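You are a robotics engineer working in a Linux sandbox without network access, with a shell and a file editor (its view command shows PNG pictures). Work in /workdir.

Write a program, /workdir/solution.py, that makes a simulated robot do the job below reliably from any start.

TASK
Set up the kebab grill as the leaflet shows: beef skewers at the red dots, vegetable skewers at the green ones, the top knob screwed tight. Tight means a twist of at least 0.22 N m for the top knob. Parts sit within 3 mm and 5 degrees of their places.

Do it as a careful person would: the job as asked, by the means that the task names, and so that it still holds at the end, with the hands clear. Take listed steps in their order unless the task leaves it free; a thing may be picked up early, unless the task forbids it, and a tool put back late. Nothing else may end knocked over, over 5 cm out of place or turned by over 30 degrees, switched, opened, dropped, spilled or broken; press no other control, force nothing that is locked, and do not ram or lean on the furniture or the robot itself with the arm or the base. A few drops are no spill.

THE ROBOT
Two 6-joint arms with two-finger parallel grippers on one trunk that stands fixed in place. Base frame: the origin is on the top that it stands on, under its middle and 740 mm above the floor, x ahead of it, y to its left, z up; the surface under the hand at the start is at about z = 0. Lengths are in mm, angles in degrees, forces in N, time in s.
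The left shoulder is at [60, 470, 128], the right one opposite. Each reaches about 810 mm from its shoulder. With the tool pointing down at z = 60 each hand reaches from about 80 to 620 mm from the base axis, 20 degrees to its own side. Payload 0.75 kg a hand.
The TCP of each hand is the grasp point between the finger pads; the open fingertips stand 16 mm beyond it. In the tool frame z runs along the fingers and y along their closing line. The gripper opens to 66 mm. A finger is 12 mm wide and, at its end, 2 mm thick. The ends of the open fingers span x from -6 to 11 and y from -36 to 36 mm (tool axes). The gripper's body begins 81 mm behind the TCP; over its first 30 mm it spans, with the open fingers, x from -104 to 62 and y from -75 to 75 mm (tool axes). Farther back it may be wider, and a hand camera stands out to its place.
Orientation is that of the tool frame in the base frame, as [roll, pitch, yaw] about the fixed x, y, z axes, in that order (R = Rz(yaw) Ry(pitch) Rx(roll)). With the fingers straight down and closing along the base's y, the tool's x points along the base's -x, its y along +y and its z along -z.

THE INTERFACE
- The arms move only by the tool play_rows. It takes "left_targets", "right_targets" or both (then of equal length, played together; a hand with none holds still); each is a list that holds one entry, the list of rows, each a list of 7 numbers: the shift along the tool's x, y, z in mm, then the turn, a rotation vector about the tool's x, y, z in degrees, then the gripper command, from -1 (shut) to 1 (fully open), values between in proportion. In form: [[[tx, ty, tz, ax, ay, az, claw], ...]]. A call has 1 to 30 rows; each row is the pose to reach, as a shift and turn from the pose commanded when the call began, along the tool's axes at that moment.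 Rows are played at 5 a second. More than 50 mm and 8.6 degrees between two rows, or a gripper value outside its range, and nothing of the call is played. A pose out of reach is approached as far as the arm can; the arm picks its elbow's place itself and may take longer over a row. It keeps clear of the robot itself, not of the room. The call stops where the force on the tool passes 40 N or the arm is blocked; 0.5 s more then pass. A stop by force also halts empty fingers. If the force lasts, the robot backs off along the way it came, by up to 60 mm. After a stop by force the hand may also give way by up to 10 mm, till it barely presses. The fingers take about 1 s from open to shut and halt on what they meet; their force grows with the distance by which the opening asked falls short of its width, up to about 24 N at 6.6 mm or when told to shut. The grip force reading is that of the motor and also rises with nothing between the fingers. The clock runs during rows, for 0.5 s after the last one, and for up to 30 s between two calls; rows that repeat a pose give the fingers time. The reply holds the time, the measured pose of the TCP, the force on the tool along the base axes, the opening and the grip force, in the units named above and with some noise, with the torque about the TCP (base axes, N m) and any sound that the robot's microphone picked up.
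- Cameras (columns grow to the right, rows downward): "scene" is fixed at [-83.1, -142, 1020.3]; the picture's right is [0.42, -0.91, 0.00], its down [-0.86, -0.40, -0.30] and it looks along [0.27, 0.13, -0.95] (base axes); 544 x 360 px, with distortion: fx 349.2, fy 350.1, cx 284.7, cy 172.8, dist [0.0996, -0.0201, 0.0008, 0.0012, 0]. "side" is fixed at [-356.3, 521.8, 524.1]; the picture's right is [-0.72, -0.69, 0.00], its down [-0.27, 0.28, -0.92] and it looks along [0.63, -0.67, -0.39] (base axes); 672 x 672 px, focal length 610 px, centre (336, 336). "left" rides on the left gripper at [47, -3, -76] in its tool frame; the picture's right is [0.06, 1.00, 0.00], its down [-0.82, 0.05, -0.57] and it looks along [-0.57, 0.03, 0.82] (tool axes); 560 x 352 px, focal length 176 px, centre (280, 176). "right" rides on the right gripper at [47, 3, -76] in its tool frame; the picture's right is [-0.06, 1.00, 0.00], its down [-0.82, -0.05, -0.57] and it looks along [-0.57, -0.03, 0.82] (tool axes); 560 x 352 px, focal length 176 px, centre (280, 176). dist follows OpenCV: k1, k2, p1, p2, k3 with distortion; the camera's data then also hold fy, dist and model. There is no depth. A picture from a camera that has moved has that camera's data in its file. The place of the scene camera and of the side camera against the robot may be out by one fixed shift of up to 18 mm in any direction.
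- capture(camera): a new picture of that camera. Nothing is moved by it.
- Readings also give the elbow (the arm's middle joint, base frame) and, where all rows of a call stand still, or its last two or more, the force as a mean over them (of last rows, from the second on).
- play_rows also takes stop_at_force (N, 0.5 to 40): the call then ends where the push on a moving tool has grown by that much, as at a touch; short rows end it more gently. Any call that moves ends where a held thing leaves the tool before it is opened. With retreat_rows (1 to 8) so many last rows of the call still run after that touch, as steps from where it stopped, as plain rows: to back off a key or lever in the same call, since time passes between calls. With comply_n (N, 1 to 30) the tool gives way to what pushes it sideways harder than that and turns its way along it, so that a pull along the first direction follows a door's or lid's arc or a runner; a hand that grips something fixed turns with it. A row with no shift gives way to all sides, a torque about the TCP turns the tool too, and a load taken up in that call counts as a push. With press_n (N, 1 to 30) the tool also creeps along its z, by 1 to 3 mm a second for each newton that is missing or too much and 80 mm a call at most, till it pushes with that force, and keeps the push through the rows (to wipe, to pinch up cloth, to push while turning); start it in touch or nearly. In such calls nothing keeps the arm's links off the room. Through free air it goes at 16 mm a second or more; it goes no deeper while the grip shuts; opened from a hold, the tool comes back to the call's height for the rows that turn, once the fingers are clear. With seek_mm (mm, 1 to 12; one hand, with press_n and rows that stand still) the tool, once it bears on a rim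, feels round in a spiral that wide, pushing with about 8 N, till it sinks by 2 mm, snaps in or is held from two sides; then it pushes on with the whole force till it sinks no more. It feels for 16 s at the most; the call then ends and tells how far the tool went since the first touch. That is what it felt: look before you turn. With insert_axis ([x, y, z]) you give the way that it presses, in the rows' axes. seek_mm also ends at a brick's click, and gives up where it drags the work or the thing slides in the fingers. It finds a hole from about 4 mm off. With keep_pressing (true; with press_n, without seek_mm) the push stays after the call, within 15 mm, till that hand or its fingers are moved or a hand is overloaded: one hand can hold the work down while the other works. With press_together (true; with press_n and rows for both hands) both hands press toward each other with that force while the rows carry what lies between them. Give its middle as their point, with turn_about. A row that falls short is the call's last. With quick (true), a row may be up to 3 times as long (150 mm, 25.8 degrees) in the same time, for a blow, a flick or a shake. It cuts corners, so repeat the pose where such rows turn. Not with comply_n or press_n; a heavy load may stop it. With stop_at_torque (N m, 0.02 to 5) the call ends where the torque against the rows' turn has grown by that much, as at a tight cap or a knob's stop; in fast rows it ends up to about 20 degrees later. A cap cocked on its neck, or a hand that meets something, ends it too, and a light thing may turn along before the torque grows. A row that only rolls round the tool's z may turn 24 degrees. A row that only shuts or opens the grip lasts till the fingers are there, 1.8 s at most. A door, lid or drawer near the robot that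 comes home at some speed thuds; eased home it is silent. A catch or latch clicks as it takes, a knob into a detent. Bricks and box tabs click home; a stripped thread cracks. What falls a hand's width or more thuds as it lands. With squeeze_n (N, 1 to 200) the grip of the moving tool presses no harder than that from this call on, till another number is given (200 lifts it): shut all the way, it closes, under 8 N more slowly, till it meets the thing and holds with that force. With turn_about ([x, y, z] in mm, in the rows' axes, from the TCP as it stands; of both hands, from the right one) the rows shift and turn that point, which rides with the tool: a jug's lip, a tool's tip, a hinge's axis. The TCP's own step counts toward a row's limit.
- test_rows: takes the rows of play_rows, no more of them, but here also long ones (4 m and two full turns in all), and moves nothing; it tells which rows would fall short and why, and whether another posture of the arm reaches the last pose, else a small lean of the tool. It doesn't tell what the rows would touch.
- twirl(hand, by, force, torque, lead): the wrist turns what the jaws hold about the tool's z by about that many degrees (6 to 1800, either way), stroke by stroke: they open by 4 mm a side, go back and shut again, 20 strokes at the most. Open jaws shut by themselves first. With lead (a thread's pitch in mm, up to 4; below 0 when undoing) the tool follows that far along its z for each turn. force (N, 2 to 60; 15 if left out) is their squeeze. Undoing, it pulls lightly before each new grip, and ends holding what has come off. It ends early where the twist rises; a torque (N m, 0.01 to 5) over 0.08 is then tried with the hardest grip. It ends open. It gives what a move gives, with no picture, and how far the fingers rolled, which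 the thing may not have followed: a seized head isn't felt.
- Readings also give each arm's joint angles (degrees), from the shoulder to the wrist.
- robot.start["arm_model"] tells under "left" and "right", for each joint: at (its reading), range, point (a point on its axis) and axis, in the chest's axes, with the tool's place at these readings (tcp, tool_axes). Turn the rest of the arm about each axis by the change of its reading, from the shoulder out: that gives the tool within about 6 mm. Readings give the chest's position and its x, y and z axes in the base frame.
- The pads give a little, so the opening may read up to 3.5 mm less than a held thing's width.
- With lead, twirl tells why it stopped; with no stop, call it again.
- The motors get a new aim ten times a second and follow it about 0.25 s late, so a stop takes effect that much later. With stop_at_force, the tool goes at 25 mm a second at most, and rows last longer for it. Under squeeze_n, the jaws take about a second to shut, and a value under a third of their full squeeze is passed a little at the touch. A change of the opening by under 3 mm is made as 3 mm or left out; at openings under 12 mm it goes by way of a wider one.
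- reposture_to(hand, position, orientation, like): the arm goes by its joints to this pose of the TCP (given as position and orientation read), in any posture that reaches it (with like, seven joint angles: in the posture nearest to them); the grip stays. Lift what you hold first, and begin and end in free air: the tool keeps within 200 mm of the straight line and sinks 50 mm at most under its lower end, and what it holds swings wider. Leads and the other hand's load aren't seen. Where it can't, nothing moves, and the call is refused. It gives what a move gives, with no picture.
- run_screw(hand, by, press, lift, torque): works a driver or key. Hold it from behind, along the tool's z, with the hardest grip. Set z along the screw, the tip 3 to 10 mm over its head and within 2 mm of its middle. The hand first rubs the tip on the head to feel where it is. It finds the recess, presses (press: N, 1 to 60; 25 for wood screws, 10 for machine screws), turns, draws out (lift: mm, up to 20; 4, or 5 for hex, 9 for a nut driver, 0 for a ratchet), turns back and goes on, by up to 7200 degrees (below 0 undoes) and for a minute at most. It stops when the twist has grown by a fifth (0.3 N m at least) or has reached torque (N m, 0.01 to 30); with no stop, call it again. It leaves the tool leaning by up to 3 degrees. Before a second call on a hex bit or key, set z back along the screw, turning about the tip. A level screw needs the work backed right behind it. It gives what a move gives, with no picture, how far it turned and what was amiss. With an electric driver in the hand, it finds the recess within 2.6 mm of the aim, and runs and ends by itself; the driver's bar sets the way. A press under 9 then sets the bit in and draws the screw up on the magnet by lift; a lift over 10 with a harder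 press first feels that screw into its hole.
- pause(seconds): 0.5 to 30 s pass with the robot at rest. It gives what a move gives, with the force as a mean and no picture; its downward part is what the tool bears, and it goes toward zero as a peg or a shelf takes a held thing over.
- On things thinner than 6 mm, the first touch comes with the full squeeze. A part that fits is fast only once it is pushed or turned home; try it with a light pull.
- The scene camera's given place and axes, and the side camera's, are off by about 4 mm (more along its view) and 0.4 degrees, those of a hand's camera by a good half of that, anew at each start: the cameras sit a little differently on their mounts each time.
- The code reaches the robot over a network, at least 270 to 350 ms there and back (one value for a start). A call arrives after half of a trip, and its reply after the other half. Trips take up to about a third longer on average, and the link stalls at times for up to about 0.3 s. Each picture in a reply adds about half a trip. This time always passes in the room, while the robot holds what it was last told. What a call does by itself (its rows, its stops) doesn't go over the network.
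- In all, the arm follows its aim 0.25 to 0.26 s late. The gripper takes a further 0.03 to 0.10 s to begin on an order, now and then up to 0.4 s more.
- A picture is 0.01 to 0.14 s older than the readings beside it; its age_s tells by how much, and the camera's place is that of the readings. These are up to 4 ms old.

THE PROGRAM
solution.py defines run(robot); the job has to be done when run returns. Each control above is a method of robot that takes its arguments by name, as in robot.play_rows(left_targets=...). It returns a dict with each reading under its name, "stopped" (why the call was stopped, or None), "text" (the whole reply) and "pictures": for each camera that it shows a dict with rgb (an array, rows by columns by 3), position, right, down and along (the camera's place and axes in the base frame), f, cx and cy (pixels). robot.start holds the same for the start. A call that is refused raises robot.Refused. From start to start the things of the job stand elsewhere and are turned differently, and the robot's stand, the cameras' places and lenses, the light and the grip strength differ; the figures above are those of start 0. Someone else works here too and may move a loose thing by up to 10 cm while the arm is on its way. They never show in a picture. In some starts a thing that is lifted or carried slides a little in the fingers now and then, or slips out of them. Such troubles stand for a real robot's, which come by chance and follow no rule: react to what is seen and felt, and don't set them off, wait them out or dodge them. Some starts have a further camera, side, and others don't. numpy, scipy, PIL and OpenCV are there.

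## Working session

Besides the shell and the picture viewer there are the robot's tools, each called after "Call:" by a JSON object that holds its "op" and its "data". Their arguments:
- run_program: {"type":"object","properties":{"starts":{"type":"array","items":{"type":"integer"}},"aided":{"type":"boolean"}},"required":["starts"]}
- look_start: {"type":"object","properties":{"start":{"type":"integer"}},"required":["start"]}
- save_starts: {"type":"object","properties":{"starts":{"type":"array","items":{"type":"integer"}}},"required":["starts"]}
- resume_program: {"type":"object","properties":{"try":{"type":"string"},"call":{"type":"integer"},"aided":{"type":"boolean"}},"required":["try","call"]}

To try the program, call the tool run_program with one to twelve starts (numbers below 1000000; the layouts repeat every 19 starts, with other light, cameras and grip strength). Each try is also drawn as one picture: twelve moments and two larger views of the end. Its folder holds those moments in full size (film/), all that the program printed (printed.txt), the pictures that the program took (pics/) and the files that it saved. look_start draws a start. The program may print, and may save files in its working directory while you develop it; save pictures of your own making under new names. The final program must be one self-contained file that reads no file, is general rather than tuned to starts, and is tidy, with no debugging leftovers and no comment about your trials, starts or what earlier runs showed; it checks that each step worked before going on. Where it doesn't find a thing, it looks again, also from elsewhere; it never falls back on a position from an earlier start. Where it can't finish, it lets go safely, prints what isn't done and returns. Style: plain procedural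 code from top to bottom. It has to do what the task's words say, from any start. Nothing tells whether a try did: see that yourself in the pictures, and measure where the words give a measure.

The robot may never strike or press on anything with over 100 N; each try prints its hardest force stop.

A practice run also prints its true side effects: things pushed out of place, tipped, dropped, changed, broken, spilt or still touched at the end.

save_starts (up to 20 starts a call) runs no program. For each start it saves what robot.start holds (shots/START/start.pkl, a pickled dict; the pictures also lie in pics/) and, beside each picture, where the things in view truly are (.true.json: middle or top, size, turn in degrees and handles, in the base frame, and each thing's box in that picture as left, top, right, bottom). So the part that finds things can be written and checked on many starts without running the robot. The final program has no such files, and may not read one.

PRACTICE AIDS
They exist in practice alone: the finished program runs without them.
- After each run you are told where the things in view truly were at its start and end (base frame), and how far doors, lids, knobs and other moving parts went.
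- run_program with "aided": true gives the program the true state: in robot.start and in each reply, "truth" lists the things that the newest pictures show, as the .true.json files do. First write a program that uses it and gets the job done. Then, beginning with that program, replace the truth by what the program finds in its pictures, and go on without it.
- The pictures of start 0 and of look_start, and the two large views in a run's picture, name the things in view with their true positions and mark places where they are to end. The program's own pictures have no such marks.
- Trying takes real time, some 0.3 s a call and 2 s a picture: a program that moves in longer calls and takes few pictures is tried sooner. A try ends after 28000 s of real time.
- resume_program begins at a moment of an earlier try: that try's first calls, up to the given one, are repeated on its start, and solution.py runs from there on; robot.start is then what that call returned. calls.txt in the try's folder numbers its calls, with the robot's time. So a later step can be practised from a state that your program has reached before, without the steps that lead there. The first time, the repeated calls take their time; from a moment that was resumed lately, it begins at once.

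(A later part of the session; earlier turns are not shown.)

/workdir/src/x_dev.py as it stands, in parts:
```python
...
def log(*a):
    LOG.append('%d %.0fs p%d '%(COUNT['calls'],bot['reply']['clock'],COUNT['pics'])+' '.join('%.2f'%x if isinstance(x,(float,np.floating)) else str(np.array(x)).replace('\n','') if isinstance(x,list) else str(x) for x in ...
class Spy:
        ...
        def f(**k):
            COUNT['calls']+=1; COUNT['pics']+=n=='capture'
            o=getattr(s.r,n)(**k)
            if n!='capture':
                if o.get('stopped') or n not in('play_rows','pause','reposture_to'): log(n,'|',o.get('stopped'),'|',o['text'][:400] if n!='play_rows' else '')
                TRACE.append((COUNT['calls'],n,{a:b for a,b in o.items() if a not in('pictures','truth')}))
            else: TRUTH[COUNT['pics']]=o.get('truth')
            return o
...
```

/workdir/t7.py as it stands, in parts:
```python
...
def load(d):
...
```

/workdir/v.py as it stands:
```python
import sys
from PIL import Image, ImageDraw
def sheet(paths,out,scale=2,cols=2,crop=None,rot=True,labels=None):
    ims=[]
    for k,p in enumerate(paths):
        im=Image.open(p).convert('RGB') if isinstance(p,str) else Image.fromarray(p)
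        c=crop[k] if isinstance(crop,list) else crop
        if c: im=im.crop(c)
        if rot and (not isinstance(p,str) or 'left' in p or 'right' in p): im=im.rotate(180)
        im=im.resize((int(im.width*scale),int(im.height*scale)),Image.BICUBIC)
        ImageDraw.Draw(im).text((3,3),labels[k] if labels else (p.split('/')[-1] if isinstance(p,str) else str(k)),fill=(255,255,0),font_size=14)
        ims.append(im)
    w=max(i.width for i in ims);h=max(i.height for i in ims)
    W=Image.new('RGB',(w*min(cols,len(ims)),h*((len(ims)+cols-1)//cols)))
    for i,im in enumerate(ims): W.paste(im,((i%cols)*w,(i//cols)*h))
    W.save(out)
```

```bash
cd /workdir && sed -n '/MOUNT star/,$p' runs/009_start33/log.txt | cut -c1-200
```

```text
404 1033s p77 MOUNT star 1 None left 14.52 20.00 under [-36.1  32.4  85.2  10.6  44.3 -28.4]
407 1040s p78 locate star 1 0.95 [-0.3  1.4 -0.7]
409 1044s p79 locate star 1 0.88 [ 0.2  0.1 -0.1]
409 1044s p79 both [-0.  -0.1  0. ]
412 1050s p79 shut [-0.2 -0.1 -1.3] 23.50 32.80
413 1053s p79 bring True 16.53 [-67.9  16.1  58.4   8.6  87.  -24.3]
415 1059s p80 hold star 0.75 [ 0.9  0.8 -0.8] [-0.1 -0.2 -6.7]
415 1059s p80 base 0.27 11 [ 0.1  0.   0.  -0. ]
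416 1066s p80   at 40.00 [ 1.8 -0.1 40.7] [-0.5  1.8 -1.7]
421 1074s p80   at 23.00 [-0.9  0.9 29. ] [ 3.  -7.4  4.9]
422 1077s p80   at 8.00 [-1.3  0.5 21. ] [-0.2 -4.8  8.6]
423 1082s p80   wiggle 1.50 20.72 [ 1.2 -5.6  6. ]
424 1087s p80   wiggle 3.00 20.76 [ 0.9 -4.2  5. ]
425 1092s p80   wiggle 4.50 20.93 [ 0.9 -4.6  6.1]
426 1097s p80   wiggle 6.00 17.95 [ 1.3 -3.7  4.8]
427 1098s p80   at 8.00 [-1.1  0.6 17.6] [ 0.9 -5.2  6.8]
428 1101s p80   at -7.00 [-0.7  0.8  4.4] [ 2.1 -6.1  3.9]
429 1103s p80   at 3.87 [-1.   1.1  2.4] [-1.8  3.9 -3. ]
432 1107s p81 PLACED star 1 0.65 [0.4 0.1 1.2]
432 1107s p81 base 0.00 3 [0. 0. 0. 0.]
432 1107s p81 CHECKPOINT star 1
432 1107s p81 MOUNT knob 1 None right 11.97 20.00 over [ 33.   28.8  92.2   8.9  40.2 157.1]
436 1121s p82 locate knob 1 0.97 [-0.2  0.6 -0.7]
438 1124s p83 locate knob 1 0.60 [-0.   0.4 -0.3]
438 1124s p83 both [ 0.1 -0.2  0.5]
443 1133s p83 shut [-0.7 -0.9 -0.9] 31.10 32.90
444 1136s p83 bring True 17.59 [ 63.7  29.4  37.    7.9  95.3 158.4]
446 1141s p84 hold knob 0.48 [ 1.9 -0.2  0.3] [-0.1 -0.1  0. ]
446 1141s p84 base 0.00 0 [0. 0. 0. 0.]
447 1145s p84   at 14.00 [ 0.8  0.1 14.3] [3.4 7.3 3.9]
450 1150s p84   at -3.00 [-0.2  0.7  6.7] [3.2 6.8 6.4]
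451 1155s p84   wiggle 1.50 -1.70 [ 0.7  0.7 -0.1]
452 1157s p84   at -3.00 [-0.8 -0.9 -1.6] [3.  5.  2.5]
453 1158s p84   at -7.00 [-0.7 -0.9 -1.6] [2.4 4.7 4.5]
454 1160s p84   at -2.07 [-0.8 -1.  -1.4] [-2.8 -6.3 -4. ]
456 1164s p84 CHECKPOINT knob on
456 1164s p84 range 170.00 350.00 -2.95 0
460 1176s p85 knob at 0.70 [ 0.  -0.2 -0.8]
463 1184s p86 knob at 0.37 [ 0.4  0.5 -1.4]
466 1195s p86 stroke 0 False -3.57 [ 1.4 -0.7 -1.3] [-4.6  4.3 -2.8] [-16.  -4.  12.] 30.80
472 1216s p86 stroke 1 False -4.20 [ 0.1 -0.2 -3.3] [-5.9  7.2 -4.8] [-26. -16.  11.] 30.50
478 1237s p86 stroke 2 False -4.82 [-0.3 -0.4 -3.1] [-3.2  5.9 -2.8] [ -4. -11.   9.] 30.50
482 1247s p87 knob at 0.29 [-3.2  1.9 -5.1]
485 1260s p87 stroke 3 False -5.45 [-1.3 -0.  -3.4] [-3.9  2.8 -0.5] [-1.  9.  9.] 30.50
493 1285s p87 stroke 4 False -6.07 [ -2.    0.4 -12. ] [-7.9  8.3 -9.7] [-22. -18.  10.] 30.20
501 1310s p87 stroke 5 False -6.70 [-1.9 -0.1 -7.8] [-4.7  4.1 -0.9] [-19. -24.  11.] 30.50
505 1320s p88 knob at 0.25 [-1.1  1.1 -8.7]
508 1332s p88 stroke 6 False -7.32 [-0.1 -0.1 -8.4] [-4.6  7.7 -5.2] [-30. -23.  13.] 30.50
514 1354s p88 stroke 7 False -7.95 [-0.8 -0.1 -8.5] [-4.5  5.6 -4. ] [-13. -25.  12.] 30.50
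520 1375s p88 stroke 8 False -8.57 [-0.4  0.1 -9.1] [-4.   6.3 -1.2] [-25.  -8.  11.] 30.50
524 1385s p89 knob at 0.31 [-0.1  0.5 -9.4]
527 1398s p89 stroke 9 False -9.20 [ -0.2  -0.1 -10.3] [-3.1  3.  -0.7] [26.  3. 12.] 30.50
533 1420s p89 stroke 10 False -9.82 [  1.1  -0.2 -11.1] [-5.   4.6 -5.1] [-15. -24.  12.] 30.50
539 1442s p89 stroke 11 False -10.45 [  0.9  -0.4 -10.7] [-4.6  6.  -0.9] [-30.  -3.  13.] 30.50
543 1452s p90 knob at 0.32 [  1.4   0.1 -11.4]
545 1454s p90 play_rows | stopped in row 6 (left hand): the torque grew by the amount asked; the commanded pose is now the measured one | 
545 1458s p90 stroke 12 True -11.07 [ -1.1   0.5 -11.1] [ 0.3  3.2 -4.5] [-24.  -7. -41.] 30.50
545 1458s p90 TIGHT True
545 1458s p90 CHECKPOINT knob 1
546 1459s p90 more 0 [ 10.   1. -18.] [ 0.  -0.2  0.4 -0.1 -0.4  0.4] [ 0.1 -0.   0.4] 30.50 0
547 1461s p90 more 3 [-5. -1. 37.] [ 0.1 -0.5  0.7 -0.3 -0.7  2. ] [-0.2 -0.2 -0.9] 30.50 0
548 1463s p90 more 6 [-3. -1. 40.] [ 0.  -0.6  1.1 -0.2 -1.   1.9] [-0.1  0.  -3.9] 30.50 0
549 1464s p90 more 9 [ 3. -5. 48.] [ 0.  -0.4  0.6 -0.2 -0.5  2. ] [-0.4 -0.  -6.9] 30.50 0
550 1466s p90 more 12 [-20.   6.  51.] [ 0.2 -0.9  1.5 -0.5 -1.4  2.4] [ 0.1 -0.  -9.4] 30.50 0
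551 1468s p90 more 15 [ 4. -4. 57.] [ 0.1 -0.8  1.3 -0.3 -1.2  2.3] [ -0.    0.1 -12.5] 30.50 0
552 1469s p90 more 18 [-17.  10.  56.] [ 0.2 -0.7  1.  -0.5 -1.   2.5] [ -0.1  -0.  -15.5] 30.80 0
553 1471s p90 more 21 [-9. 14. 58.] [ 0.2 -0.5  0.7 -0.6 -0.6  2.5] [ -0.2  -0.2 -18.7] 31.10 0
554 1473s p90 more 24 [-14.   4.  56.] [ 0.2 -0.3  0.4 -0.3 -0.4  2.5] [ -0.4   0.  -21.7] 31.40 0
555 1474s p90 more 27 [13. -3. 51.] [ 0.4 -0.4  0.7 -0.6 -0.9  2.6] [ -0.    0.  -24.6] 31.60 0
556 1476s p90 more 30 [-6. 14. 50.] [ 0.4 -0.5  0.8 -0.4 -1.2  2.3] [  0.1   0.3 -27.9] 31.90 0
557 1478s p90 more 33 [19.  0. 46.] [ 0.4 -0.2  0.4 -0.3 -1.   2.3] [  0.    0.4 -31. ] 32.20 0
561 1483s p91 base 1.00 15 [-0.4  0.  -0.  -0.1]
```

View /workdir/runs/009_start33/film.png

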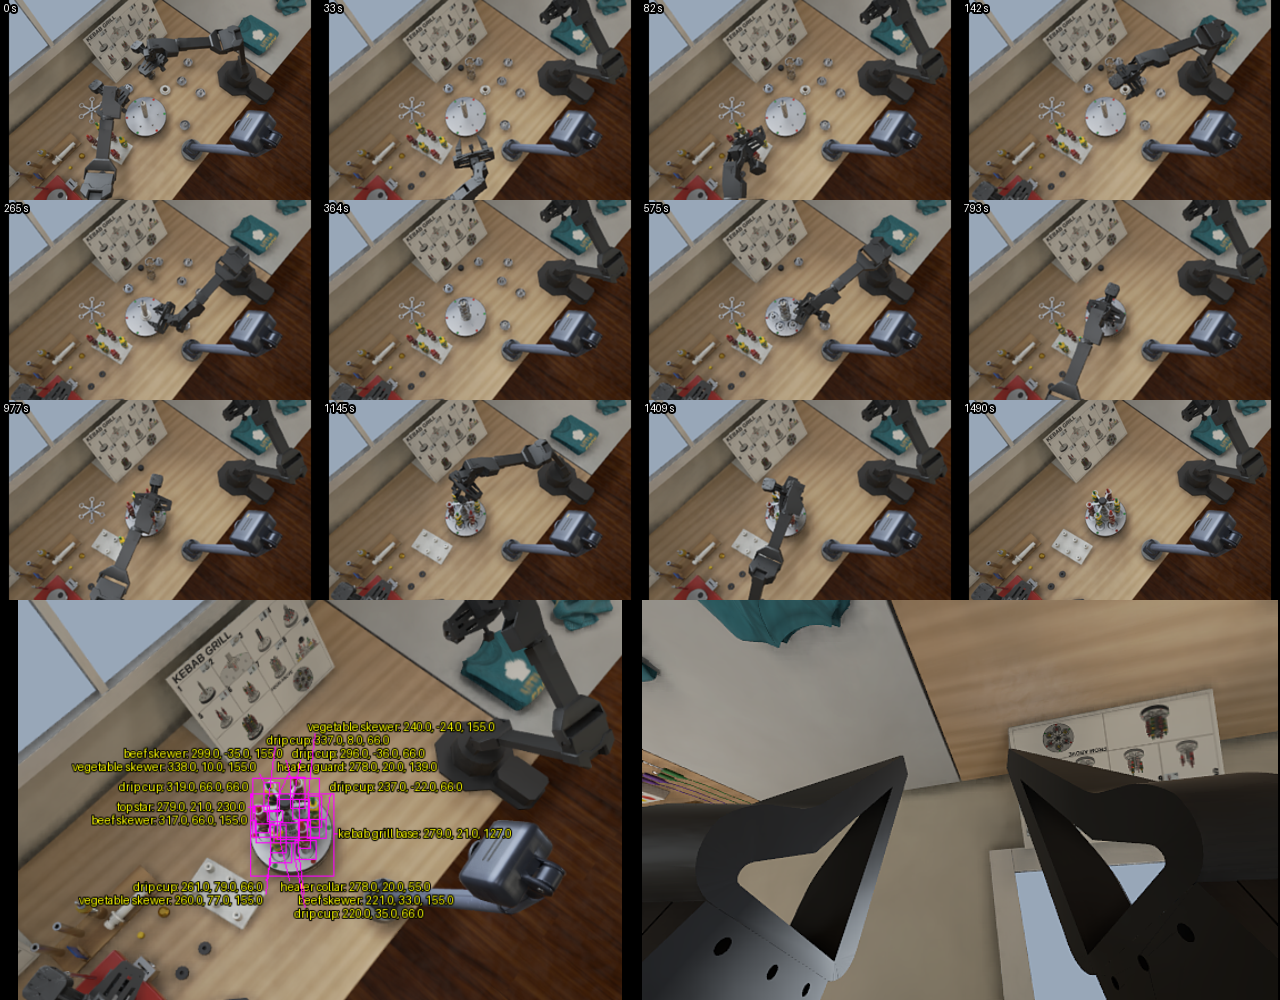

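```bash
cd /workdir && sed -n '/MOUNT star/,$p' runs/009_start35/log.txt | cut -c1-200 | head -70; grep -E "MOUNT|PLACED" runs/009_start35/log.txt | cut -c1-120 | sed -n '17,30p'
```

```text
524 1230s p94 MOUNT star 1 None left 13.79 20.00 under [-36.5  35.   80.7   4.9  44.7 -13.1]
527 1237s p95 locate star 1 0.98 [-1.3  2.6 -0.5]
529 1240s p96 locate star 1 0.90 [-0.1 -0.5  0.4]
529 1240s p96 both [ 0.   0.3 -0.1]
533 1248s p96 shut [-0.8  0.4 -2. ] 25.20 32.70
534 1251s p96 bring True 16.72 [-66.1  20.5  51.7   9.8  90.1 -28.1]
536 1257s p97 hold star 0.82 [-0.6  0.3  0.2] [ 0.4  1.3 -0. ]
536 1257s p97 base 0.53 15 [-0.7  0.4 -0.  -0.2]
537 1263s p97   at 40.00 [ 0.6 -0.8 38.2] [ 2.8 -5.8  1.6]
540 1268s p97   at 23.00 [-0.1  1.7 23. ] [ 3.2 -6.1  0.9]
541 1270s p97   at 8.00 [ 0.1  1.2 17.1] [ 1.5 -3.9  5.9]
542 1275s p97   wiggle 1.50 16.69 [ 1.4 -4.6  4.3]
543 1280s p97   wiggle 3.00 16.28 [ 1.  -4.4  4.9]
544 1285s p97   wiggle 4.50 15.70 [ 1.2 -4.1  4.5]
545 1290s p97   wiggle 6.00 15.41 [ 1.2 -3.5  3.6]
546 1292s p97   at 48.00 [ 0.2  1.3 50. ] [-2.4  4.5 -2.7]
547 1292s p98 hold star 0.75 [-0.   0.3  0.3] [ 2.   1.  -0.2]
547 1292s p98 base 0.90 10 [-0.4  0.3 -0.  -0.1]
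548 1300s p98   at 40.00 [-0.8  0.6 39.6] [ 2.2 -4.6  1.5]
553 1307s p98   at 23.00 [-0.4 -1.1 35.4] [ 1.5 -5.8  6.6]
554 1312s p98   wiggle 1.50 28.03 [ 1.3 -3.1  1.6]
555 1313s p98   at 23.00 [ 1.   1.6 24. ] [ 1.5 -3.8  1.9]
556 1316s p98   at 8.00 [ 0.9  1.3 17.6] [ 0.4 -2.6  5.6]
557 1321s p98   wiggle 1.50 17.35 [ 0.  -2.8  4.3]
558 1326s p98   wiggle 3.00 17.14 [ 0.1 -2.5  5. ]
559 1330s p98   wiggle 4.50 17.07 [ 0.1 -2.7  4.4]
560 1335s p98   wiggle 6.00 16.98 [ 0.8 -2.9  4.3]
561 1338s p98   at 48.00 [ 1.6  0.6 50.5] [-2.6  4.6 -4. ]
562 1338s p99 hold star 0.77 [-0.3 -0.2  0.1] [ 0.6  0.5 -0. ]
562 1338s p99 base 0.00 5 [0. 0. 0. 0.]
563 1344s p99   at 40.00 [ 0.4  0.  41.7] [ 2.  -5.1  0.8]
568 1351s p99   at 23.00 [ 0.1 -2.  35.5] [ 1.1 -3.5  5.8]
569 1356s p99   wiggle 1.50 33.90 [ 0.9 -4.4  4.1]
570 1361s p99   wiggle 3.00 29.38 [ 1.5 -4.   1.9]
571 1362s p99   at 23.00 [ 3.3  0.8 28. ] [ 0.6 -3.5  2.7]
572 1365s p99   at 8.00 [ 2.8  0.8 26.6] [ 0.  -0.4  9.2]
573 1370s p99   wiggle 1.50 26.26 [ 0.8 -1.7  3.6]
574 1375s p99   wiggle 3.00 25.43 [ 0.4 -2.4  3.8]
575 1380s p99   wiggle 4.50 23.91 [-0.4 -0.6  3. ]
576 1385s p99   wiggle 6.00 20.94 [-0.6 -0.7  3.6]
577 1387s p99   at 8.00 [ 1.   1.5 19.8] [-1.4  0.4  5.8]
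578 1390s p99   at -7.00 [ 1.2  1.1 17.9] [-2.9  2.2 12.9]
579 1394s p99   wiggle 1.50 17.95 [ 0.  -2.3  3.5]
580 1399s p99   wiggle 3.00 18.26 [-0.6 -1.7  5.1]
581 1404s p99   wiggle 4.50 12.49 [-0.5 -1.8  2.4]
582 1406s p99   at -7.00 [1.  0.7 3.3] [-0.8 -1.1  4.8]
583 1408s p99   at 2.75 [1.2 1.2 7.5] [-4.5  5.8 -4.1]
586 1412s p100 PLACED star 1 0.87 [1.6 0.7 3.3]
586 1412s p100 base 0.00 0 [0. 0. 0. 0.]
586 1412s p100 CHECKPOINT star 1
586 1412s p100 MOUNT knob 1 None right 11.96 20.00 over [ 38.8  34.5  82.1   5.5  44.  165.5]
590 1427s p101 locate knob 1 0.84 [-1.4 -0.9 -2.6]
592 1430s p102 locate knob 1 0.71 [ 0.3  0.4 -2.4]
592 1430s p102 both [-0.2 -0.  -1.8]
596 1437s p102 shut [-1.1 -0.1 -2. ] 30.30 33.10
597 1440s p102 bring True 13.70 [ 61.3  31.7  33.    7.7  96.3 159.6]
599 1446s p103 hold knob 0.53 [ 1.2 -0.4  1.8] [-0.1 -0.1 -0. ]
599 1446s p103 base 0.00 0 [0. 0. 0. 0.]
600 1449s p103   at 14.00 [ 1.1 -1.  13.3] [3.5 7.2 2.2]
604 1455s p103   at -3.00 [1.  0.7 3.7] [3.5 5.5 6.1]
605 1457s p103   at -7.00 [1.  0.8 3.7] [3.6 5.5 7.8]
606 1459s p103   at 3.23 [0.2 0.5 3.8] [-2.6 -5.2 -3. ]
608 1463s p103 CHECKPOINT knob on
608 1463s p103 range 190.00 340.00 2.28 0
612 1475s p104 knob at 0.41 [-2.6 -0.  -1.1]
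615 1482s p105 knob at 0.35 [-1.6 -0.4  4.3]
617 1491s p105 stroke 0 False 1.76 [-0.6 -0.   4. ] [-4.4  5.1 -3. ] [-1. -5.  8.] 0.00
621 1507s p105 stroke 1 False 1.24 [-0.4 -0.1  3.9] [-4.1  4.7 -2.6] [-4. -7. 10.] 0.00
627 1525s p105 stroke 2 False 0.72 [0.5 0.5 3.8] [-4.2  5.2 -2.8] [-3. -3.  7.] 0.00
630 1533s p106 knob at 0.29 [-0.5 -1.4  1.9]
256 716s p47 MOUNT beef skewer 3 5 left 22.54 25.00 under [-28.1   3.9  97.2 -23.1  88.9 114.4]
300 804s p54 PLACED beef skewer 3 0.73 [2.7 7.8 0.3]
300 804s p54 MOUNT beef skewer 2 1 left 20.76 25.00 under [ -67.4   -4.5  107.2   13.3   98.5 -147.9]
341 887s p61 PLACED beef skewer 2 0.27 [-6.1  6.   0. ]
341 887s p61 MOUNT beef skewer 1 3 left 20.76 25.00 under [-45.4   9.1  90.3 -17.7  98.3 134.7]
395 992s p71 PLACED beef skewer 1 0.98 [-3.8 -5.9 -0.8]
395 992s p71 MOUNT vegetable skewer 3 0 left 16.72 25.00 under [-36.    6.2  94.2 -25.2  82.3  98.1]
447 1085s p80 PLACED vegetable skewer 3 0.95 [ 2.3  4.5 -0.3]
447 1085s p80 MOUNT vegetable skewer 1 4 left 16.72 25.00 under [ -80.2   -7.1  110.1   24.8   82.5 -104.7]
469 1133s p85 PLACED vegetable skewer 1 0.73 [0.7 6.6 0.9]
469 1133s p85 MOUNT vegetable skewer 2 2 left 18.35 25.00 under [-31.6  -9.2 112.3 -25.   81.6 103.1]
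524 1230s p94 PLACED vegetable skewer 2 0.86 [-3.9  1.7  1.9]
524 1230s p94 MOUNT star 1 None left 13.79 20.00 under [-36.5  35.   80.7   4.9  44.7 -13.1]
586 1412s p100 PLACED star 1 0.87 [1.6 0.7 3.3]
```

View /workdir/runs/009_start35/film.png

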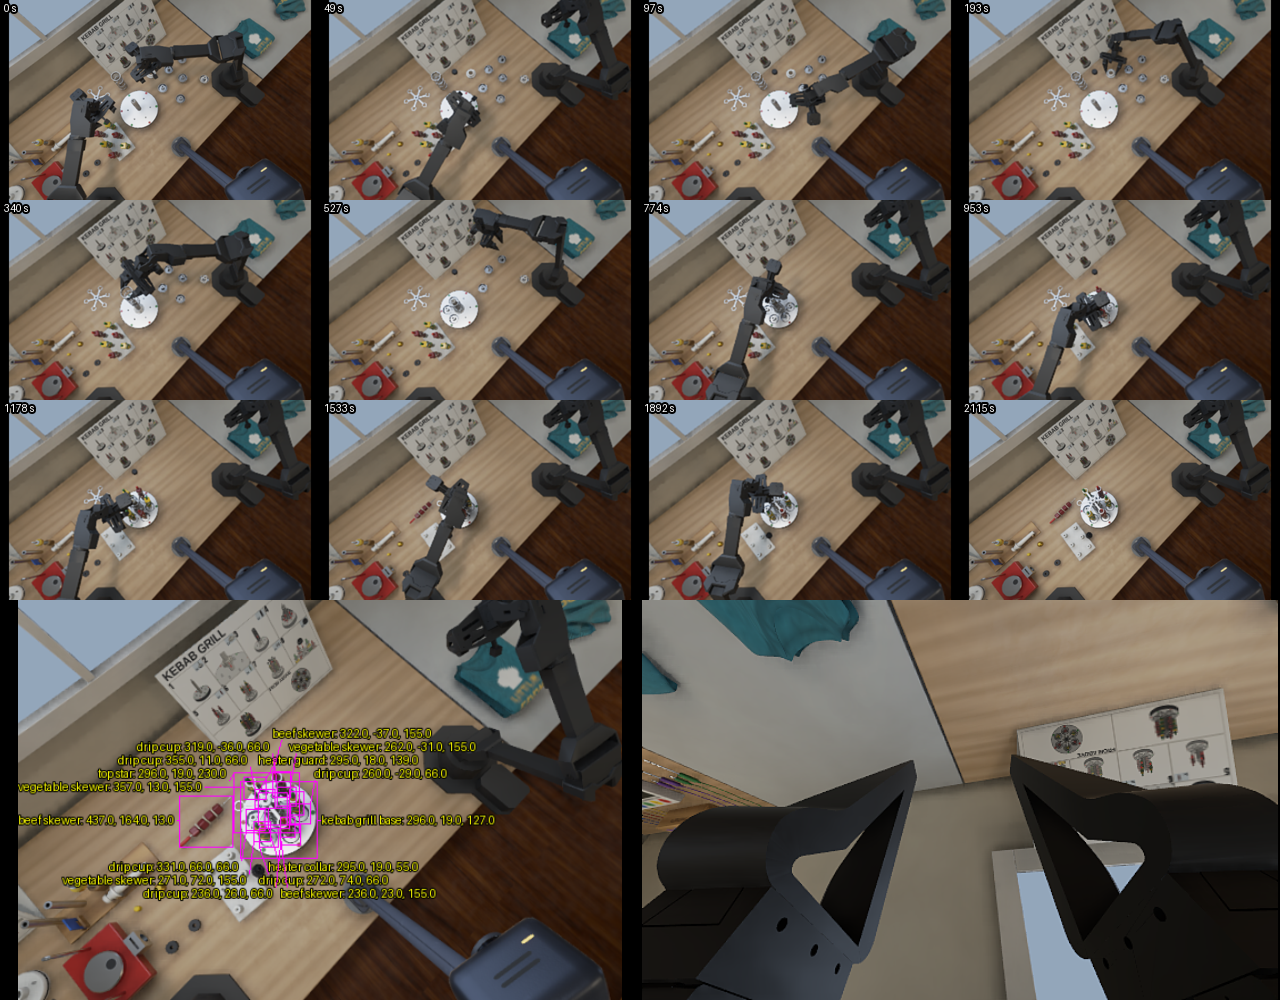

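```bash
cd /workdir && cat > t41.py <<'EOF'
import re,sys,glob
for d in sys.argv[2:]:
    L=open(d+'/log.txt').read().split('MOUNT ')[1:]
    for b in L:
        if sys.argv[1] not in b.split('\n')[0]: continue
        ls=b.split('\n'); print(d[-2:],re.sub(r'\s+',' ',ls[0].split('[')[0]))
        out=''
        for l in ls[1:]:
            w=l.split(); 
            if len(w)<4: continue
            r=re.sub(r'\s+',' ',' '.join(w[3:])).replace('[ ','[').replace(' ]',']')
            if w[3]=='hold': out+='\n    '+w[2]+' '+re.sub(r'hold [a-z ]*','',r)+' z:'
            elif w[3]=='at': out+=' %s'%r.split('[')[1].split(']')[0].split()[2]
            elif w[3]=='wiggle': out+=' w%s'%w[5]
            elif w[3] in('PLACED','TROUBLE','shut'): out+=' | '+w[2]+' '+re.sub(r'PLACED [a-z ]*\d','PLACED',r)
        print('  ',out)
EOF
python t41.py skewer runs/009_start{35,34,36,23,33}
```

```text
35 beef skewer 3 5 left 22.54 25.00 under 
    | p49 shut [0.6 0.6 1.4] 8.50 32.50
    p51 0.53 [-0.7 0.3 0.4] [-0. -0.3 -0.] z: 32.8 28.6 42.8
    p52 0.58 [0. 0.1 0.] [0.5 1.1 -0.] z: 32.2 28.7 43.1
    p53 0.56 [-1.3 0. 1.7] [0.4 0.7 -0.] z: 35.4 15.3 4.5 2.7 4.6 | p54 PLACED 0.73 [2.7 7.8 0.3]
35 beef skewer 2 1 left 20.76 25.00 under 
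    | p56 shut [-0.2 0.9 -0.9] 8.50 32.80
    p58 0.72 [-2. -0.1 -0.6] [-1. -0.3 -0.] z: 32.6 29.1 43.7
    p59 0.55 [-1.5 -0.3 0.7] [-0.5 -0.5 -0.] z: 32.3 29.8 43.4
    p60 0.51 [-0.6 -0.1 0.5] [-0.5 1.1 0.] z: 33.7 17.7 5.4 -5.6 -5.8 -1.3 | p61 PLACED 0.27 [-6.1 6. 0.]
35 beef skewer 1 3 left 20.76 25.00 under 
    | p63 shut [-0.7 0.4 -0.2] 8.50 32.50
    p65 0.85 [-1.2 0.1 1.8] [0.4 -0. -0.] z: 34.7 28.7 40.4
    p66 0.77 [-0.2 -0. 0.4] [-0.1 0.9 0.] z: 31.7 28.9 40.6
    p67 0.60 [-0.7 -0. 0.6] [-0. 1.3 0.] z: 32.9 14.4 2.8 -8.5 -8.6 41.6
    p68 0.55 [-0.6 -0. 0.3] [-0.2 0. 0.] z: 31.5 29.7 43.2
    p69 0.43 [-0.9 -0.4 0.5] [-0.4 1.1 0.] z: 36.6 29.3 41.
    p70 0.42 [-0.7 -0. 0.6] [-0.4 2.6 0.] z: 30.6 19.4 6.4 2.9 9.2 | p71 PLACED 0.98 [-3.8 -5.9 -0.8]
35 vegetable skewer 3 0 left 16.72 25.00 under 
    | p73 shut [0.1 0.9 -0.9] 8.50 33.20
    p75 0.85 [-0.5 0.1 0.3] [1.2 -0.1 0.] z: 31.7 27.5 43.
    p76 0.93 [-0.3 -0. 0.4] [-0.4 0.7 0.] z: 32.1 28. 42.6
    p77 0.91 [0.2 0.1 -0.] [0.1 1. -0.] z: 33.5 27.6 42.7
    p78 0.89 [-0.1 0.1 0.2] [0.1 1. -0.] z: 32.5 16. 4.2 -6.8 -10. 43.1
    p79 0.86 [0.3 -0.1 -0.1] [-0.1 0.5 0.] z: 34.2 15.3 4.3 0.7 7.6 | p80 PLACED 0.95 [2.3 4.5 -0.3]
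35 vegetable skewer 1 4 left 16.72 25.00 under 
    | p82 shut [0.2 1.1 -1.8] 8.50 32.60
    p84 0.65 [4.1 -0.1 -4.9] [-0.8 1.6 0.] z: 32.9 17.7 4.3 -2.6 -0.1 | p85 PLACED 0.73 [0.7 6.6 0.9]
35 vegetable skewer 2 2 left 18.35 25.00 under 
    | p87 shut [-0.1 -0.1 1.2] 8.50 33.10
    p89 0.83 [-1.1 0.3 1.2] [1.3 -0.2 0.] z: 33.5 29.3 42.6
    p90 0.81 [-0.1 0. 0.1] [0.3 1.4 -0.] z: 33.5 29.3 42.5
    p91 0.69 [0.1 -0.1 0.1] [-0.1 1.5 0.] z: 34.4 29. 43.4
    p92 0.63 [0. -0. 0.1] [-0. 1. 0.] z: 34.1 15.8 4.7 -5.1 -8.9 41.3
    p93 0.71 [0.2 -0.1 0.] [0.2 0.6 -0.] z: 31.9 14.8 2.8 1.6 2.5 | p94 PLACED 0.86 [-3.9 1.7 1.9]
34 beef skewer 2 1 left 20.73 25.00 under 
    | p55 shut [-0.5 -0.9 -1.] 8.80 33.10
    p57 0.84 [0.9 0. -1.4] [0.9 0.6 -0.] z: 32.9 19.2 7.1 -2.8 1.5 | p58 PLACED 0.83 [0.5 3.9 0.3]
34 beef skewer 3 3 left 22.54 25.00 under 
    | p60 shut [-0.5 0.5 -0.7] 8.80 32.80
    p62 0.83 [-0.1 -0.1 -0.1] [0.5 0.2 -0.] z: 34. 25.1 41.7
    p63 0.78 [-0.3 0. 0.3] [0.1 0. -0.] z: 34.1 24.9 40.9
    p64 0.81 [-0.5 -0.1 0.5] [0.2 -0.6 0.] z: 32.6 25.4 40.6
    p65 0.67 [-0.4 -0. 0.5] [0.2 0.5 -0.] z: 32.6 25.9 41.6
    p66 0.59 [0.3 0.1 -0.2] [0.4 0.5 -0.] z: 32.8 16.1 4.7 -1.5 1.3 | p67 PLACED 0.93 [-2.1 4. -0.3]
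34 beef skewer 1 5 left 21.46 25.00 under 
    | p69 shut [-0.1 -0.3 -0.8] 8.80 32.60
    p71 0.80 [0.6 -0. -0.6] [0.6 0.4 -0.] z: 31.6 25. 40.7
    p72 0.81 [-0.6 -0.1 0.6] [0.3 -0.2 0.] z: 32.3 25.4 42.9
    p73 0.69 [0.3 -0.1 -0.3] [0.2 0.2 -0.] z: 30.4 15.9 4. -7.9 -12.8 42.
    p74 0.62 [0.3 -0. -0.3] [0.5 -0.2 0.] z: 31.8 16. 4.3 -7. -12.8 41.9
    p75 0.59 [-1.3 -0.2 1.2] [0.3 -0.6 0.] z: 34. 26.1 43.5
    p76 0.48 [1. -0.1 -0.9] [0.5 0.6 -0.] z: 34.2 14.5 4.3 -5.9 -12.4 41.4
    p77 0.48 [0.3 -0.1 -0.2] [0. 0.2 -0.] z: 34.1 24.7 44.8
    p78 0.42 [1.2 -0. -1.1] [0.2 0.3 -0.] z: 35.4 16.7 4.2 -6.9 -13.2 42.8 | p78 TROUBLE the beef skewer doesn't go on
36 beef skewer 2 5 left 16.10 35.00 under 
    | p49 shut [-0.3 0.5 0.9] 8.70 29.00
    p51 0.62 [0.6 0.1 -0.6] [1.1 0.5 -0.] z: 31.1 26. 44.2
    p52 0.71 [-0.6 -0.2 0.7] [0.6 0.6 -0.] z: 33.5 26.7 41.7
    p53 0.62 [-0.2 -0.1 0.1] [0.2 0.6 -0.] z: 33.5 26.6 43.8
    p54 0.61 [0.8 0. -0.3] [0. 1.1 -0.] z: 31.9 14.5 3.1 -8. -11.4 43.6
    p55 0.60 [-0.6 -0. 0.5] [0. -0.2 0.] z: 34.5 13.1 2.3 -0.2 1.9 | p56 PLACED 0.71 [-1.2 6.4 -0.2]
36 beef skewer 1 1 left 20.84 25.00 under 
    | p58 shut [-0. 0.3 0.3] 8.70 29.20
    p60 0.76 [1.8 0.2 -3.7] [0.2 -0.3 0.] z: 31.2 16.4 5.2 -4.4 -4.5 1.6 | p61 PLACED 0.83 [3.1 7.3 -1.3]
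36 beef skewer 3 3 left 20.76 25.00 under 
    | p62 TROUBLE the beef skewer isn't where it was
23 beef skewer 1 1 left 23.48 25.00 under 
    | p49 shut [-1. -0.6 1.3] 8.70 33.20
    p51 0.60 [-1.1 0.2 -0.1] [0.2 -1.2 0.] z: 32.9 27.6 41.
    p52 0.52 [-1.6 0. 1.3] [-0.2 -0.5 -0.] z: 33.2 17.9 3.9 -7.8 -10.1 42.7
    p53 0.55 [-0.7 0.3 0.5] [-0.2 1.7 0.] z: 33.2 14.9 5.7 -7.1 -9.7 38.9
    p54 0.45 [-1.6 -0.1 0.9] [-0. -0.5 -0.] z: 32.3 18.6 8.1 -6.6 -10. 43.
    p55 0.51 [-1.1 -0. 0.7] [0.2 0.5 -0.] z: 32.8 15.3 7.2 -7. -9.2 42.3
    p56 0.47 [-0.7 -0.1 0.3] [-0. -0.6 -0.] z: 33. 14.1 3.8 -8.1 -9.4 41.2
    p57 0.44 [-0.7 0. 0.4] [0.2 -0.7 0.] z: 31.9 17.5 5.9 -0.2 0.9 | p58 PLACED 0.47 [7. 1.9 -0.2]
23 beef skewer 2 3 left 20.76 25.00 under 
    | p60 shut [-0.9 -0.6 -0.7] 8.70 33.40
    p62 0.58 [-2.5 0.3 0.9] [0.4 -1.6 0.] z: 34.8 28.2 41.9
    p63 0.63 [-0. 0.3 0.] [-0.3 1.4 0.] z: 31.8 28.1 41.2
    p64 0.62 [2.9 0.1 -1.3] [0. 3.2 -0.] z: 32.9 27.2 42.8
    p65 0.54 [-0.2 0. 0.4] [-0.3 1.4 0.] z: 32.9 27.5 41.8
    p66 0.62 [0.3 0. 0.] [-0.1 1.6 0.] z: 33.1 17.6 5.8 -5.7 -10.8 41.5
    p67 0.54 [0.3 0.1 -0.2] [0.2 1.1 -0.] z: 32.4 14.8 2.1 -0.2 -0.2 | p68 PLACED 0.86 [2.7 4.8 0.2]
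23 beef skewer 3 5 left 22.54 25.00 under 
    | p70 shut [-0.5 -1. 0.2] 8.40 33.10
    p72 0.61 [-0.7 0. -0.2] [-0.8 -0.7 -0.] z: 33.9 15. 4. 0.5 7.5 | p73 PLACED 0.75 [4.7 4.3 0.1]
23 vegetable skewer 3 4 left 16.72 25.00 under 
    | p75 shut [-0.8 -0.7 0.7] 8.40 33.20
    p77 0.90 [0. 0.2 -0.1] [0.3 0.2 -0.] z: 32.6 15.2 3.1 0.3 1.5 | p78 PLACED 0.88 [-0.2 5.9 0.6]
23 vegetable skewer 1 0 left 22.45 25.00 under 
    | p80 shut [-0.5 -0. -0.4] 8.70 33.20
    p82 0.82 [0.2 0.3 -0.2] [0.6 0.2 -0.] z: 32.7 27.3 42.2
    p83 0.76 [0.1 0.2 0.] [0.2 1.1 -0.] z: 34.2 27.3 42.1
    p84 0.67 [-0.4 -0.1 0.4] [-0. 0.8 0.] z: 33.5 18.3 6.1 0.3 7.5 | p85 PLACED 0.98 [-0.7 -2.9 1.]
23 vegetable skewer 2 2 left 21.80 25.00 under 
    | p87 shut [-1.3 -0.2 1.1] 8.70 33.20
    p89 0.54 [0.6 0.1 -0.9] [-0.6 0.1 -0.] z: 31.9 15.7 4.9 0.1 3. | p90 PLACED 0.75 [-1.6 6.8 -0.2]
33 beef skewer 3 1 left 21.18 25.00 under 
    | p48 shut [0.5 -0.2 -1.1] 8.70 33.70
    p50 0.84 [-0.4 -0.1 0.2] [0.5 -0.1 0.] z: 30.8 16.3 6.5 -0.6 2. | p51 PLACED 0.75 [4.3 -0.7 0.1]
33 beef skewer 1 3 left 21.22 25.00 under 
    | p53 shut [-0.9 -0. -0.8] 8.40 32.90
    p55 0.71 [-0.3 0.1 -0.] [0.2 -0.9 0.] z: 34.5 25.9 40.9
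    p56 0.62 [0.3 0.1 0.2] [-0. 1.8 0.] z: 32.2 17.8 7.9 -1.2 1.4 | p57 PLACED 0.74 [1.8 3.6 -0.3]
33 beef skewer 2 5 left 22.54 25.00 under 
    | p59 shut [-0.1 0.4 -0.9] 8.70 33.30
    p61 0.74 [-0. 0.2 -0.2] [0.6 -0.1 0.] z: 31.7 16. 5.3 -1.2 -1. | p62 PLACED 0.57 [-0.1 6.5 -0.1]
33 vegetable skewer 2 0 left 16.72 25.00 under 
    | p64 shut [-0.3 -0.4 -0.9] 8.40 32.70
    p66 0.84 [-0. 0.3 -0.1] [0.4 0.1 -0.] z: 32.6 20.5 4.5 -1.5 0.1 | p67 PLACED 0.69 [-1.5 5.1 -0.7]
33 vegetable skewer 1 4 left 16.72 25.00 under 
    | p69 shut [-0.5 0.1 -1.4] 8.40 32.80
    p71 0.77 [-0. 0.2 -0.4] [0.3 -0.3 0.] z: 37.9 16.7 5.8 -1.1 2.9 | p72 PLACED 1.00 [3.1 3.2 -0.2]
33 vegetable skewer 3 2 left 30.00 25.00 under 
    | p74 shut [-0.4 1. -0.8] 8.40 32.80
    p76 0.72 [1.8 -0.1 -2.3] [-0.7 0.2 0.] z: 32.9 18.9 7.6 -2.9 1.4 | p77 PLACED 0.72 [1.5 3.2 -0.9]
```

```bash
cd /workdir && sed -n '3,30p' runs/009_start21/log.txt | cut -c1-170; sed -n '/MOUNT star/,$p' runs/009_start23/log.txt | cut -c1-170 | grep -v wiggle | head -50; python - <<'EOF'
import pickle
O=pickle.load(open('/workdir/runs/009_start35/out.pkl','rb'))
print([t for t in O['truth'][58] if 'beef' in t['name']])
print([t for t in O['truth'][96] if 'star' in t['name']])
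print(O['trace'][200][2]['text'])
import glob,json
print(json.load(open(sorted(glob.glob('/workdir/runs/009_start35/pics/*left.json'))[30])))
EOF
```

```text
48 174s p15 MOUNT collar 1 None right 7.08 46.00 over [28.3 40.4 81.8 46.6 75.8 58.8]
51 181s p16 locate collar 1 0.90 [0.6 0.8 1.1]
53 185s p17 locate collar 1 0.94 [ 0.8 -0.   0.9]
53 185s p17 both [-0.3 -0.  -0.3]
56 192s p17 shut [-0.1  0.6 -1.7] 50.80 23.40
57 195s p17 bring True 7.45 [ 45.6  25.5  54.5  43.3  83.8 110. ]
59 200s p18 hold collar 0.87 [0.4 0.8 0.6] [ 0.  -0.3  0. ]
59 200s p18 base 1.00 57 [ 0.4 -0.5  0.1  0.1]
60 202s p18   at 222.00 [  0.2   0.4 223.2] [3.4 3.  0.9]
61 205s p18   at 201.50 [  0.1   0.4 201.3] [4.2 4.6 1.3]
62 207s p18   at 181.00 [ -0.3  -0.2 180.7] [3.9 5.4 1.9]
63 211s p18   at 164.00 [  0.1   0.1 163.7] [2.8 2.7 0.3]
64 213s p18   at 142.62 [  0.6   0.5 143.6] [0.3 0.8 1.6]
65 216s p18   at 121.25 [  0.3  -0.  121.6] [ 0.6  0.5 -0.2]
66 218s p18   at 99.88 [  0.3   0.2 100.9] [0.  1.3 0.4]
67 218s p18 play_rows | stopped in row 6 (right hand): the held thing left the tool; the commanded pose is now the measured one | 
67 220s p18 TROUBLE a move was stopped in row 6 (right hand): the held thing left the tool; the commanded pose is now the measured one
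67 220s p18 CHECKPOINT trouble
68 220s p19 LET GO [329.6   0.7 150. ] 19
82 297s p22 AGAIN collar 1 []
"a move was " + reply["stopped"])
    ~~~~~~~^^^^^^^^^^^^^^^^^^^^^^^^^^^^^^^^^^
  File "solution.py", line 442, in trouble
    raise RuntimeError(why)
RuntimeError: a move was stopped in row 6 (right hand): the held thing left the tool; the commanded pose is now the measured one

During handling of the above exception, another exception occurred:

527 1264s p90 MOUNT star 1 None left 13.11 20.00 under [-27.1  31.2  87.1  11.4  43.9 -30.6]
530 1273s p91 locate star 1 0.98 [-0.7 -0.   0.5]
532 1277s p92 locate star 1 0.95 [0.2 0.3 0.1]
532 1277s p92 both [-0.1 -0.1 -0. ]
536 1285s p92 shut [-0.5  0.6  0.2] 23.60 32.60
537 1287s p92 bring True 13.08 [-63.8   6.5  72.    5.1  82.4 -15.9]
539 1293s p93 hold star 0.71 [ 0.5  0.7 -0.1] [ 0.   0.8 -5. ]
539 1293s p93 base 0.00 6 [0. 0. 0. 0.]
540 1301s p93   at 40.00 [ 1.5  0.4 37.2] [ 0.1  0.6 -1.1]
542 1304s p93   at 23.00 [-0.3  0.5 30.3] [ 1.2 -3.8  4.2]
547 1326s p93   at 48.00 [-0.3  1.2 49.5] [-2.   3.6 -2.9]
548 1326s p94 hold star 0.71 [ 0.1  0.3 -0.1] [ 0.3 -2.6 -1.1]
548 1326s p94 base 0.00 11 [0. 0. 0. 0.]
549 1334s p94   at 40.00 [ 0.1  0.5 41.6] [-0.6  3.3 -2.2]
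551 1337s p94   at 23.00 [ 0.7  1.6 28.7] [ 1.3 -2.7  4. ]
552 1340s p94   at 8.00 [ 0.9  0.7 13.5] [ 0.8 -3.4  3.7]
553 1342s p94   at -7.00 [ 1.2  0.5 12.9] [-1.   0.9 13.5]
558 1364s p94   at 48.00 [ 0.3  1.4 47.9] [-1.9  3.  -4.4]
559 1364s p95 hold star 0.73 [ 0.  -0.1  1.1] [ 0.   7.  -0.4]
559 1364s p95 base 0.68 19 [ 0.4 -0.1 -0.1  0.1]
560 1372s p95   at 40.00 [ 0.8  0.2 38.4] [ 1.  -4.7  1.1]
565 1379s p95   at 23.00 [ 0.1  0.7 28.4] [ 1.2 -1.7  0.1]
566 1382s p95   at 8.00 [ 0.8 -0.2 17.5] [ 0.6 -0.6  6.6]
570 1398s p95   at 8.00 [-0.4  0.2  9.4] [ 0.4 -4.1 -0.6]
571 1400s p95   at -7.00 [ 0.6 -0.2  3.3] [-0.9 -0.5  6.6]
572 1402s p95   at 2.77 [0.5 0.7 8.4] [-1.4  1.7 -2.1]
575 1406s p96 PLACED star 1 0.81 [0.7 0.8 2.1]
575 1406s p96 base 0.00 0 [0. 0. 0. 0.]
575 1406s p96 CHECKPOINT star 1
575 1406s p96 MOUNT knob 1 None right 13.32 28.00 over [  48.2   30.    92.2  -16.    32.  -150.2]
580 1425s p97 locate knob 1 1.00 [-0.9  0.2 -3.4]
582 1428s p98 locate knob 1 0.65 [ 0.6 -0.4 -0.1]
582 1428s p98 both [-0.3  0.4 -1.6]
585 1434s p98 shut [ 0.5  0.1 -0.8] 30.80 33.10
586 1437s p98 bring True 12.28 [  71.1   33.9   31.1   -8.8   88.2 -162.7]
588 1443s p99 hold knob 0.71 [ 2.3 -0.2  2. ] [-0. -0. -0.]
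588 1443s p99 base 0.00 0 [0. 0. 0. 0.]
589 1446s p99   at 14.00 [ 0.4  0.8 13.8] [2.6 7.7 3.2]
594 1454s p99   at -3.00 [1.7 0.9 3.9] [2.1 7.8 4.9]
595 1456s p99   at -7.00 [1.6 0.9 3.9] [2.3 6.4 6.4]
596 1458s p99   at 3.39 [1.8 0.9 5.1] [-1.9 -6.9 -3.3]
598 1463s p99 CHECKPOINT knob on
598 1463s p99 range -190.00 20.00 3.59 0
603 1480s p100 knob at 0.26 [-2.1 -4.2  1.8]
606 1488s p101 knob at 0.23 [0.1 1.  4.4]
609 1501s p101 stroke 0 False 2.86 [ 2.7 -0.1  4.2] [-2.7  4.9 -2.9] [-5. -1.  4.] 0.00
616 1525s p101 stroke 1 False 2.13 [-0.   0.4  4.3] [-4.5  4.6 -2.9] [-2.  0.  3.] 0.00
622 1548s p101 stroke 2 False 1.40 [0.7 0.5 2.9] [-2.1  4.6 -2.3] [-5. -3.  5.] 0.00
626 1559s p102 knob at 0.18 [-1.   1.2  2.7]
629 1572s p102 stroke 3 False 0.67 [1.3 1.2 2.8] [-2.4  4.4 -2.1] [-8. -2.  0.] 0.00
[{'name': 'beef skewer', 'centre': [334.0, 66.0, 194.0], 'size': [27.0, 26.0, 190.0], 'yaw': 154.0, 'tilt': 1, 'foot_top_z': [99.0, 290.0]}, {'name': 'beef skewer', 'centre': [255.0, 182.0, 107.0], 'size': [27.0, 26.0, 190.0], 'yaw': -95.0, 'tilt': 1, 'foot_top_z': [12.0, 202.0]}, {'name': 'beef skewer', 'centre': [322.0, -36.0, 155.0], 'size': [27.0, 26.0, 190.0], 'yaw': -30.0, 'tilt': 3, 'foot_top_z': [59.0, 251.0]}]
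[{'name': 'top star', 'centre': [519.0, 143.0, 8.0], 'size': [128.0, 145.0, 16.0], 'yaw': -27.0, 'tilt': 0, 'foot_top_z': [0.0, 16.0]}]
clock: 695.5
left_position: [233.5, 508.3, 354.3]
left_orientation: [175.1, 26.6, -173.9]
left_force: [-0.1, 0.7, -0.1]
left_mean force: [-0.11, -0.07, 0.09]
left_moment: [-0.02, -0.02, -0.01]
left_opening: 37.7
left_grasp_force: 0.0
left_joint angles: [-7.8, -45.4, 0.0, 105.1, -4.1, 93.6, -1.8]
left_elbow: [-110.0, 447.1, 380.8]
right_position: [165.6, -363.1, 36.6]
right_orientation: [176.4, -43.1, -137.1]
right_force: [0.6, 1.1, 1.8]
right_mean force: [0.5, -0.18, 1.87]
right_moment: [0.1, 0.0, 0.03]
right_opening: 17.0
right_grasp_force: 33.0
right_joint angles: [41.7, 7.8, 0.0, 133.7, 2.8, 81.7, -1.3]
right_elbow: [134.9, -402.9, 416.8]
right joints allow a turn about the tool's z of: [170.0, -170.0]
chest position: [0.1, 0.1, 128.1]
chest axes: [[1.0, 0.0, 0.0], [0.0, 1.0, 0.0], [0.0, 0.0, 1.0]]
{'position': [250.6, 89.3, 323.0], 'right': [0.9604, -0.2745, 0.0492], 'down': [-0.1818, -0.4824, 0.8569], 'along': [-0.2114, -0.8318, -0.5132], 'f': 175.9, 'cx': 280.0, 'cy': 176.0, 'age_s': 0.139}
```

```bash
cd /workdir && ls runs/009_start25/pics/*.png | sed 's/.*\///' | tr '\n' ' '; python - <<'EOF'
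import glob
from v import sheet
fs=sorted(glob.glob('/workdir/runs/009_start25/pics/*.png'))
fs=[f for f in fs if 70<int(f.split('/')[-1][:3])<120]
sheet(fs[:6],'view/a.png',scale=1,cols=3)
EOF
sed -n '70,105p' runs/009_start25/calls.txt | tr '\n' ';'
```

```text
000_left.png 000_right.png 000_scene.png 000_side.png 009_scene.png 012_left.png 017_left.png 022_left.png 027_left.png 029_left.png 034_left.png 039_left.png 045_right.png 051_right.png 053_right.png 057_right.png 061_right.png 064_right.png 068_right.png 073_right.png 075_right.png 084_right.png 105_right.png 112_right.png 114_right.png 123_right.png 145_right.png 151_left.png 153_left.png 162_left.png 171_left.png 177_right.png 179_right.png 186_right.png 197_right.png 201_right.png 203_right.png 212_right.png 223_right.png 70 241.9 s play_rows;71 244.8 s play_rows;72 248.5 s play_rows;73 251.9 s play_rows;74 255.4 s play_rows;75 257.7 s play_rows;76 259.7 s play_rows;77 262.2 s play_rows;78 262.8 s capture;79 268.1 s play_rows;80 274.1 s play_rows;81 309.4 s play_rows;82 315.4 s play_rows;83 315.9 s capture;84 318.5 s play_rows;85 319.1 s capture;86 321.1 s play_rows;87 323.4 s play_rows;88 324.7 s play_rows;89 325.9 s play_rows;90 328.8 s play_rows;91 331.5 s play_rows;92 336.5 s play_rows;93 337.1 s capture;94 341.3 s play_rows;95 344.6 s play_rows;96 347.9 s play_rows;97 350.5 s play_rows;98 353.1 s play_rows;99 355.6 s play_rows;100 358.1 s play_rows;101 360.6 s play_rows;102 363.1 s play_rows;103 366.2 s play_rows;104 367.4 s play_rows;105 368.7 s play_rows;
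```

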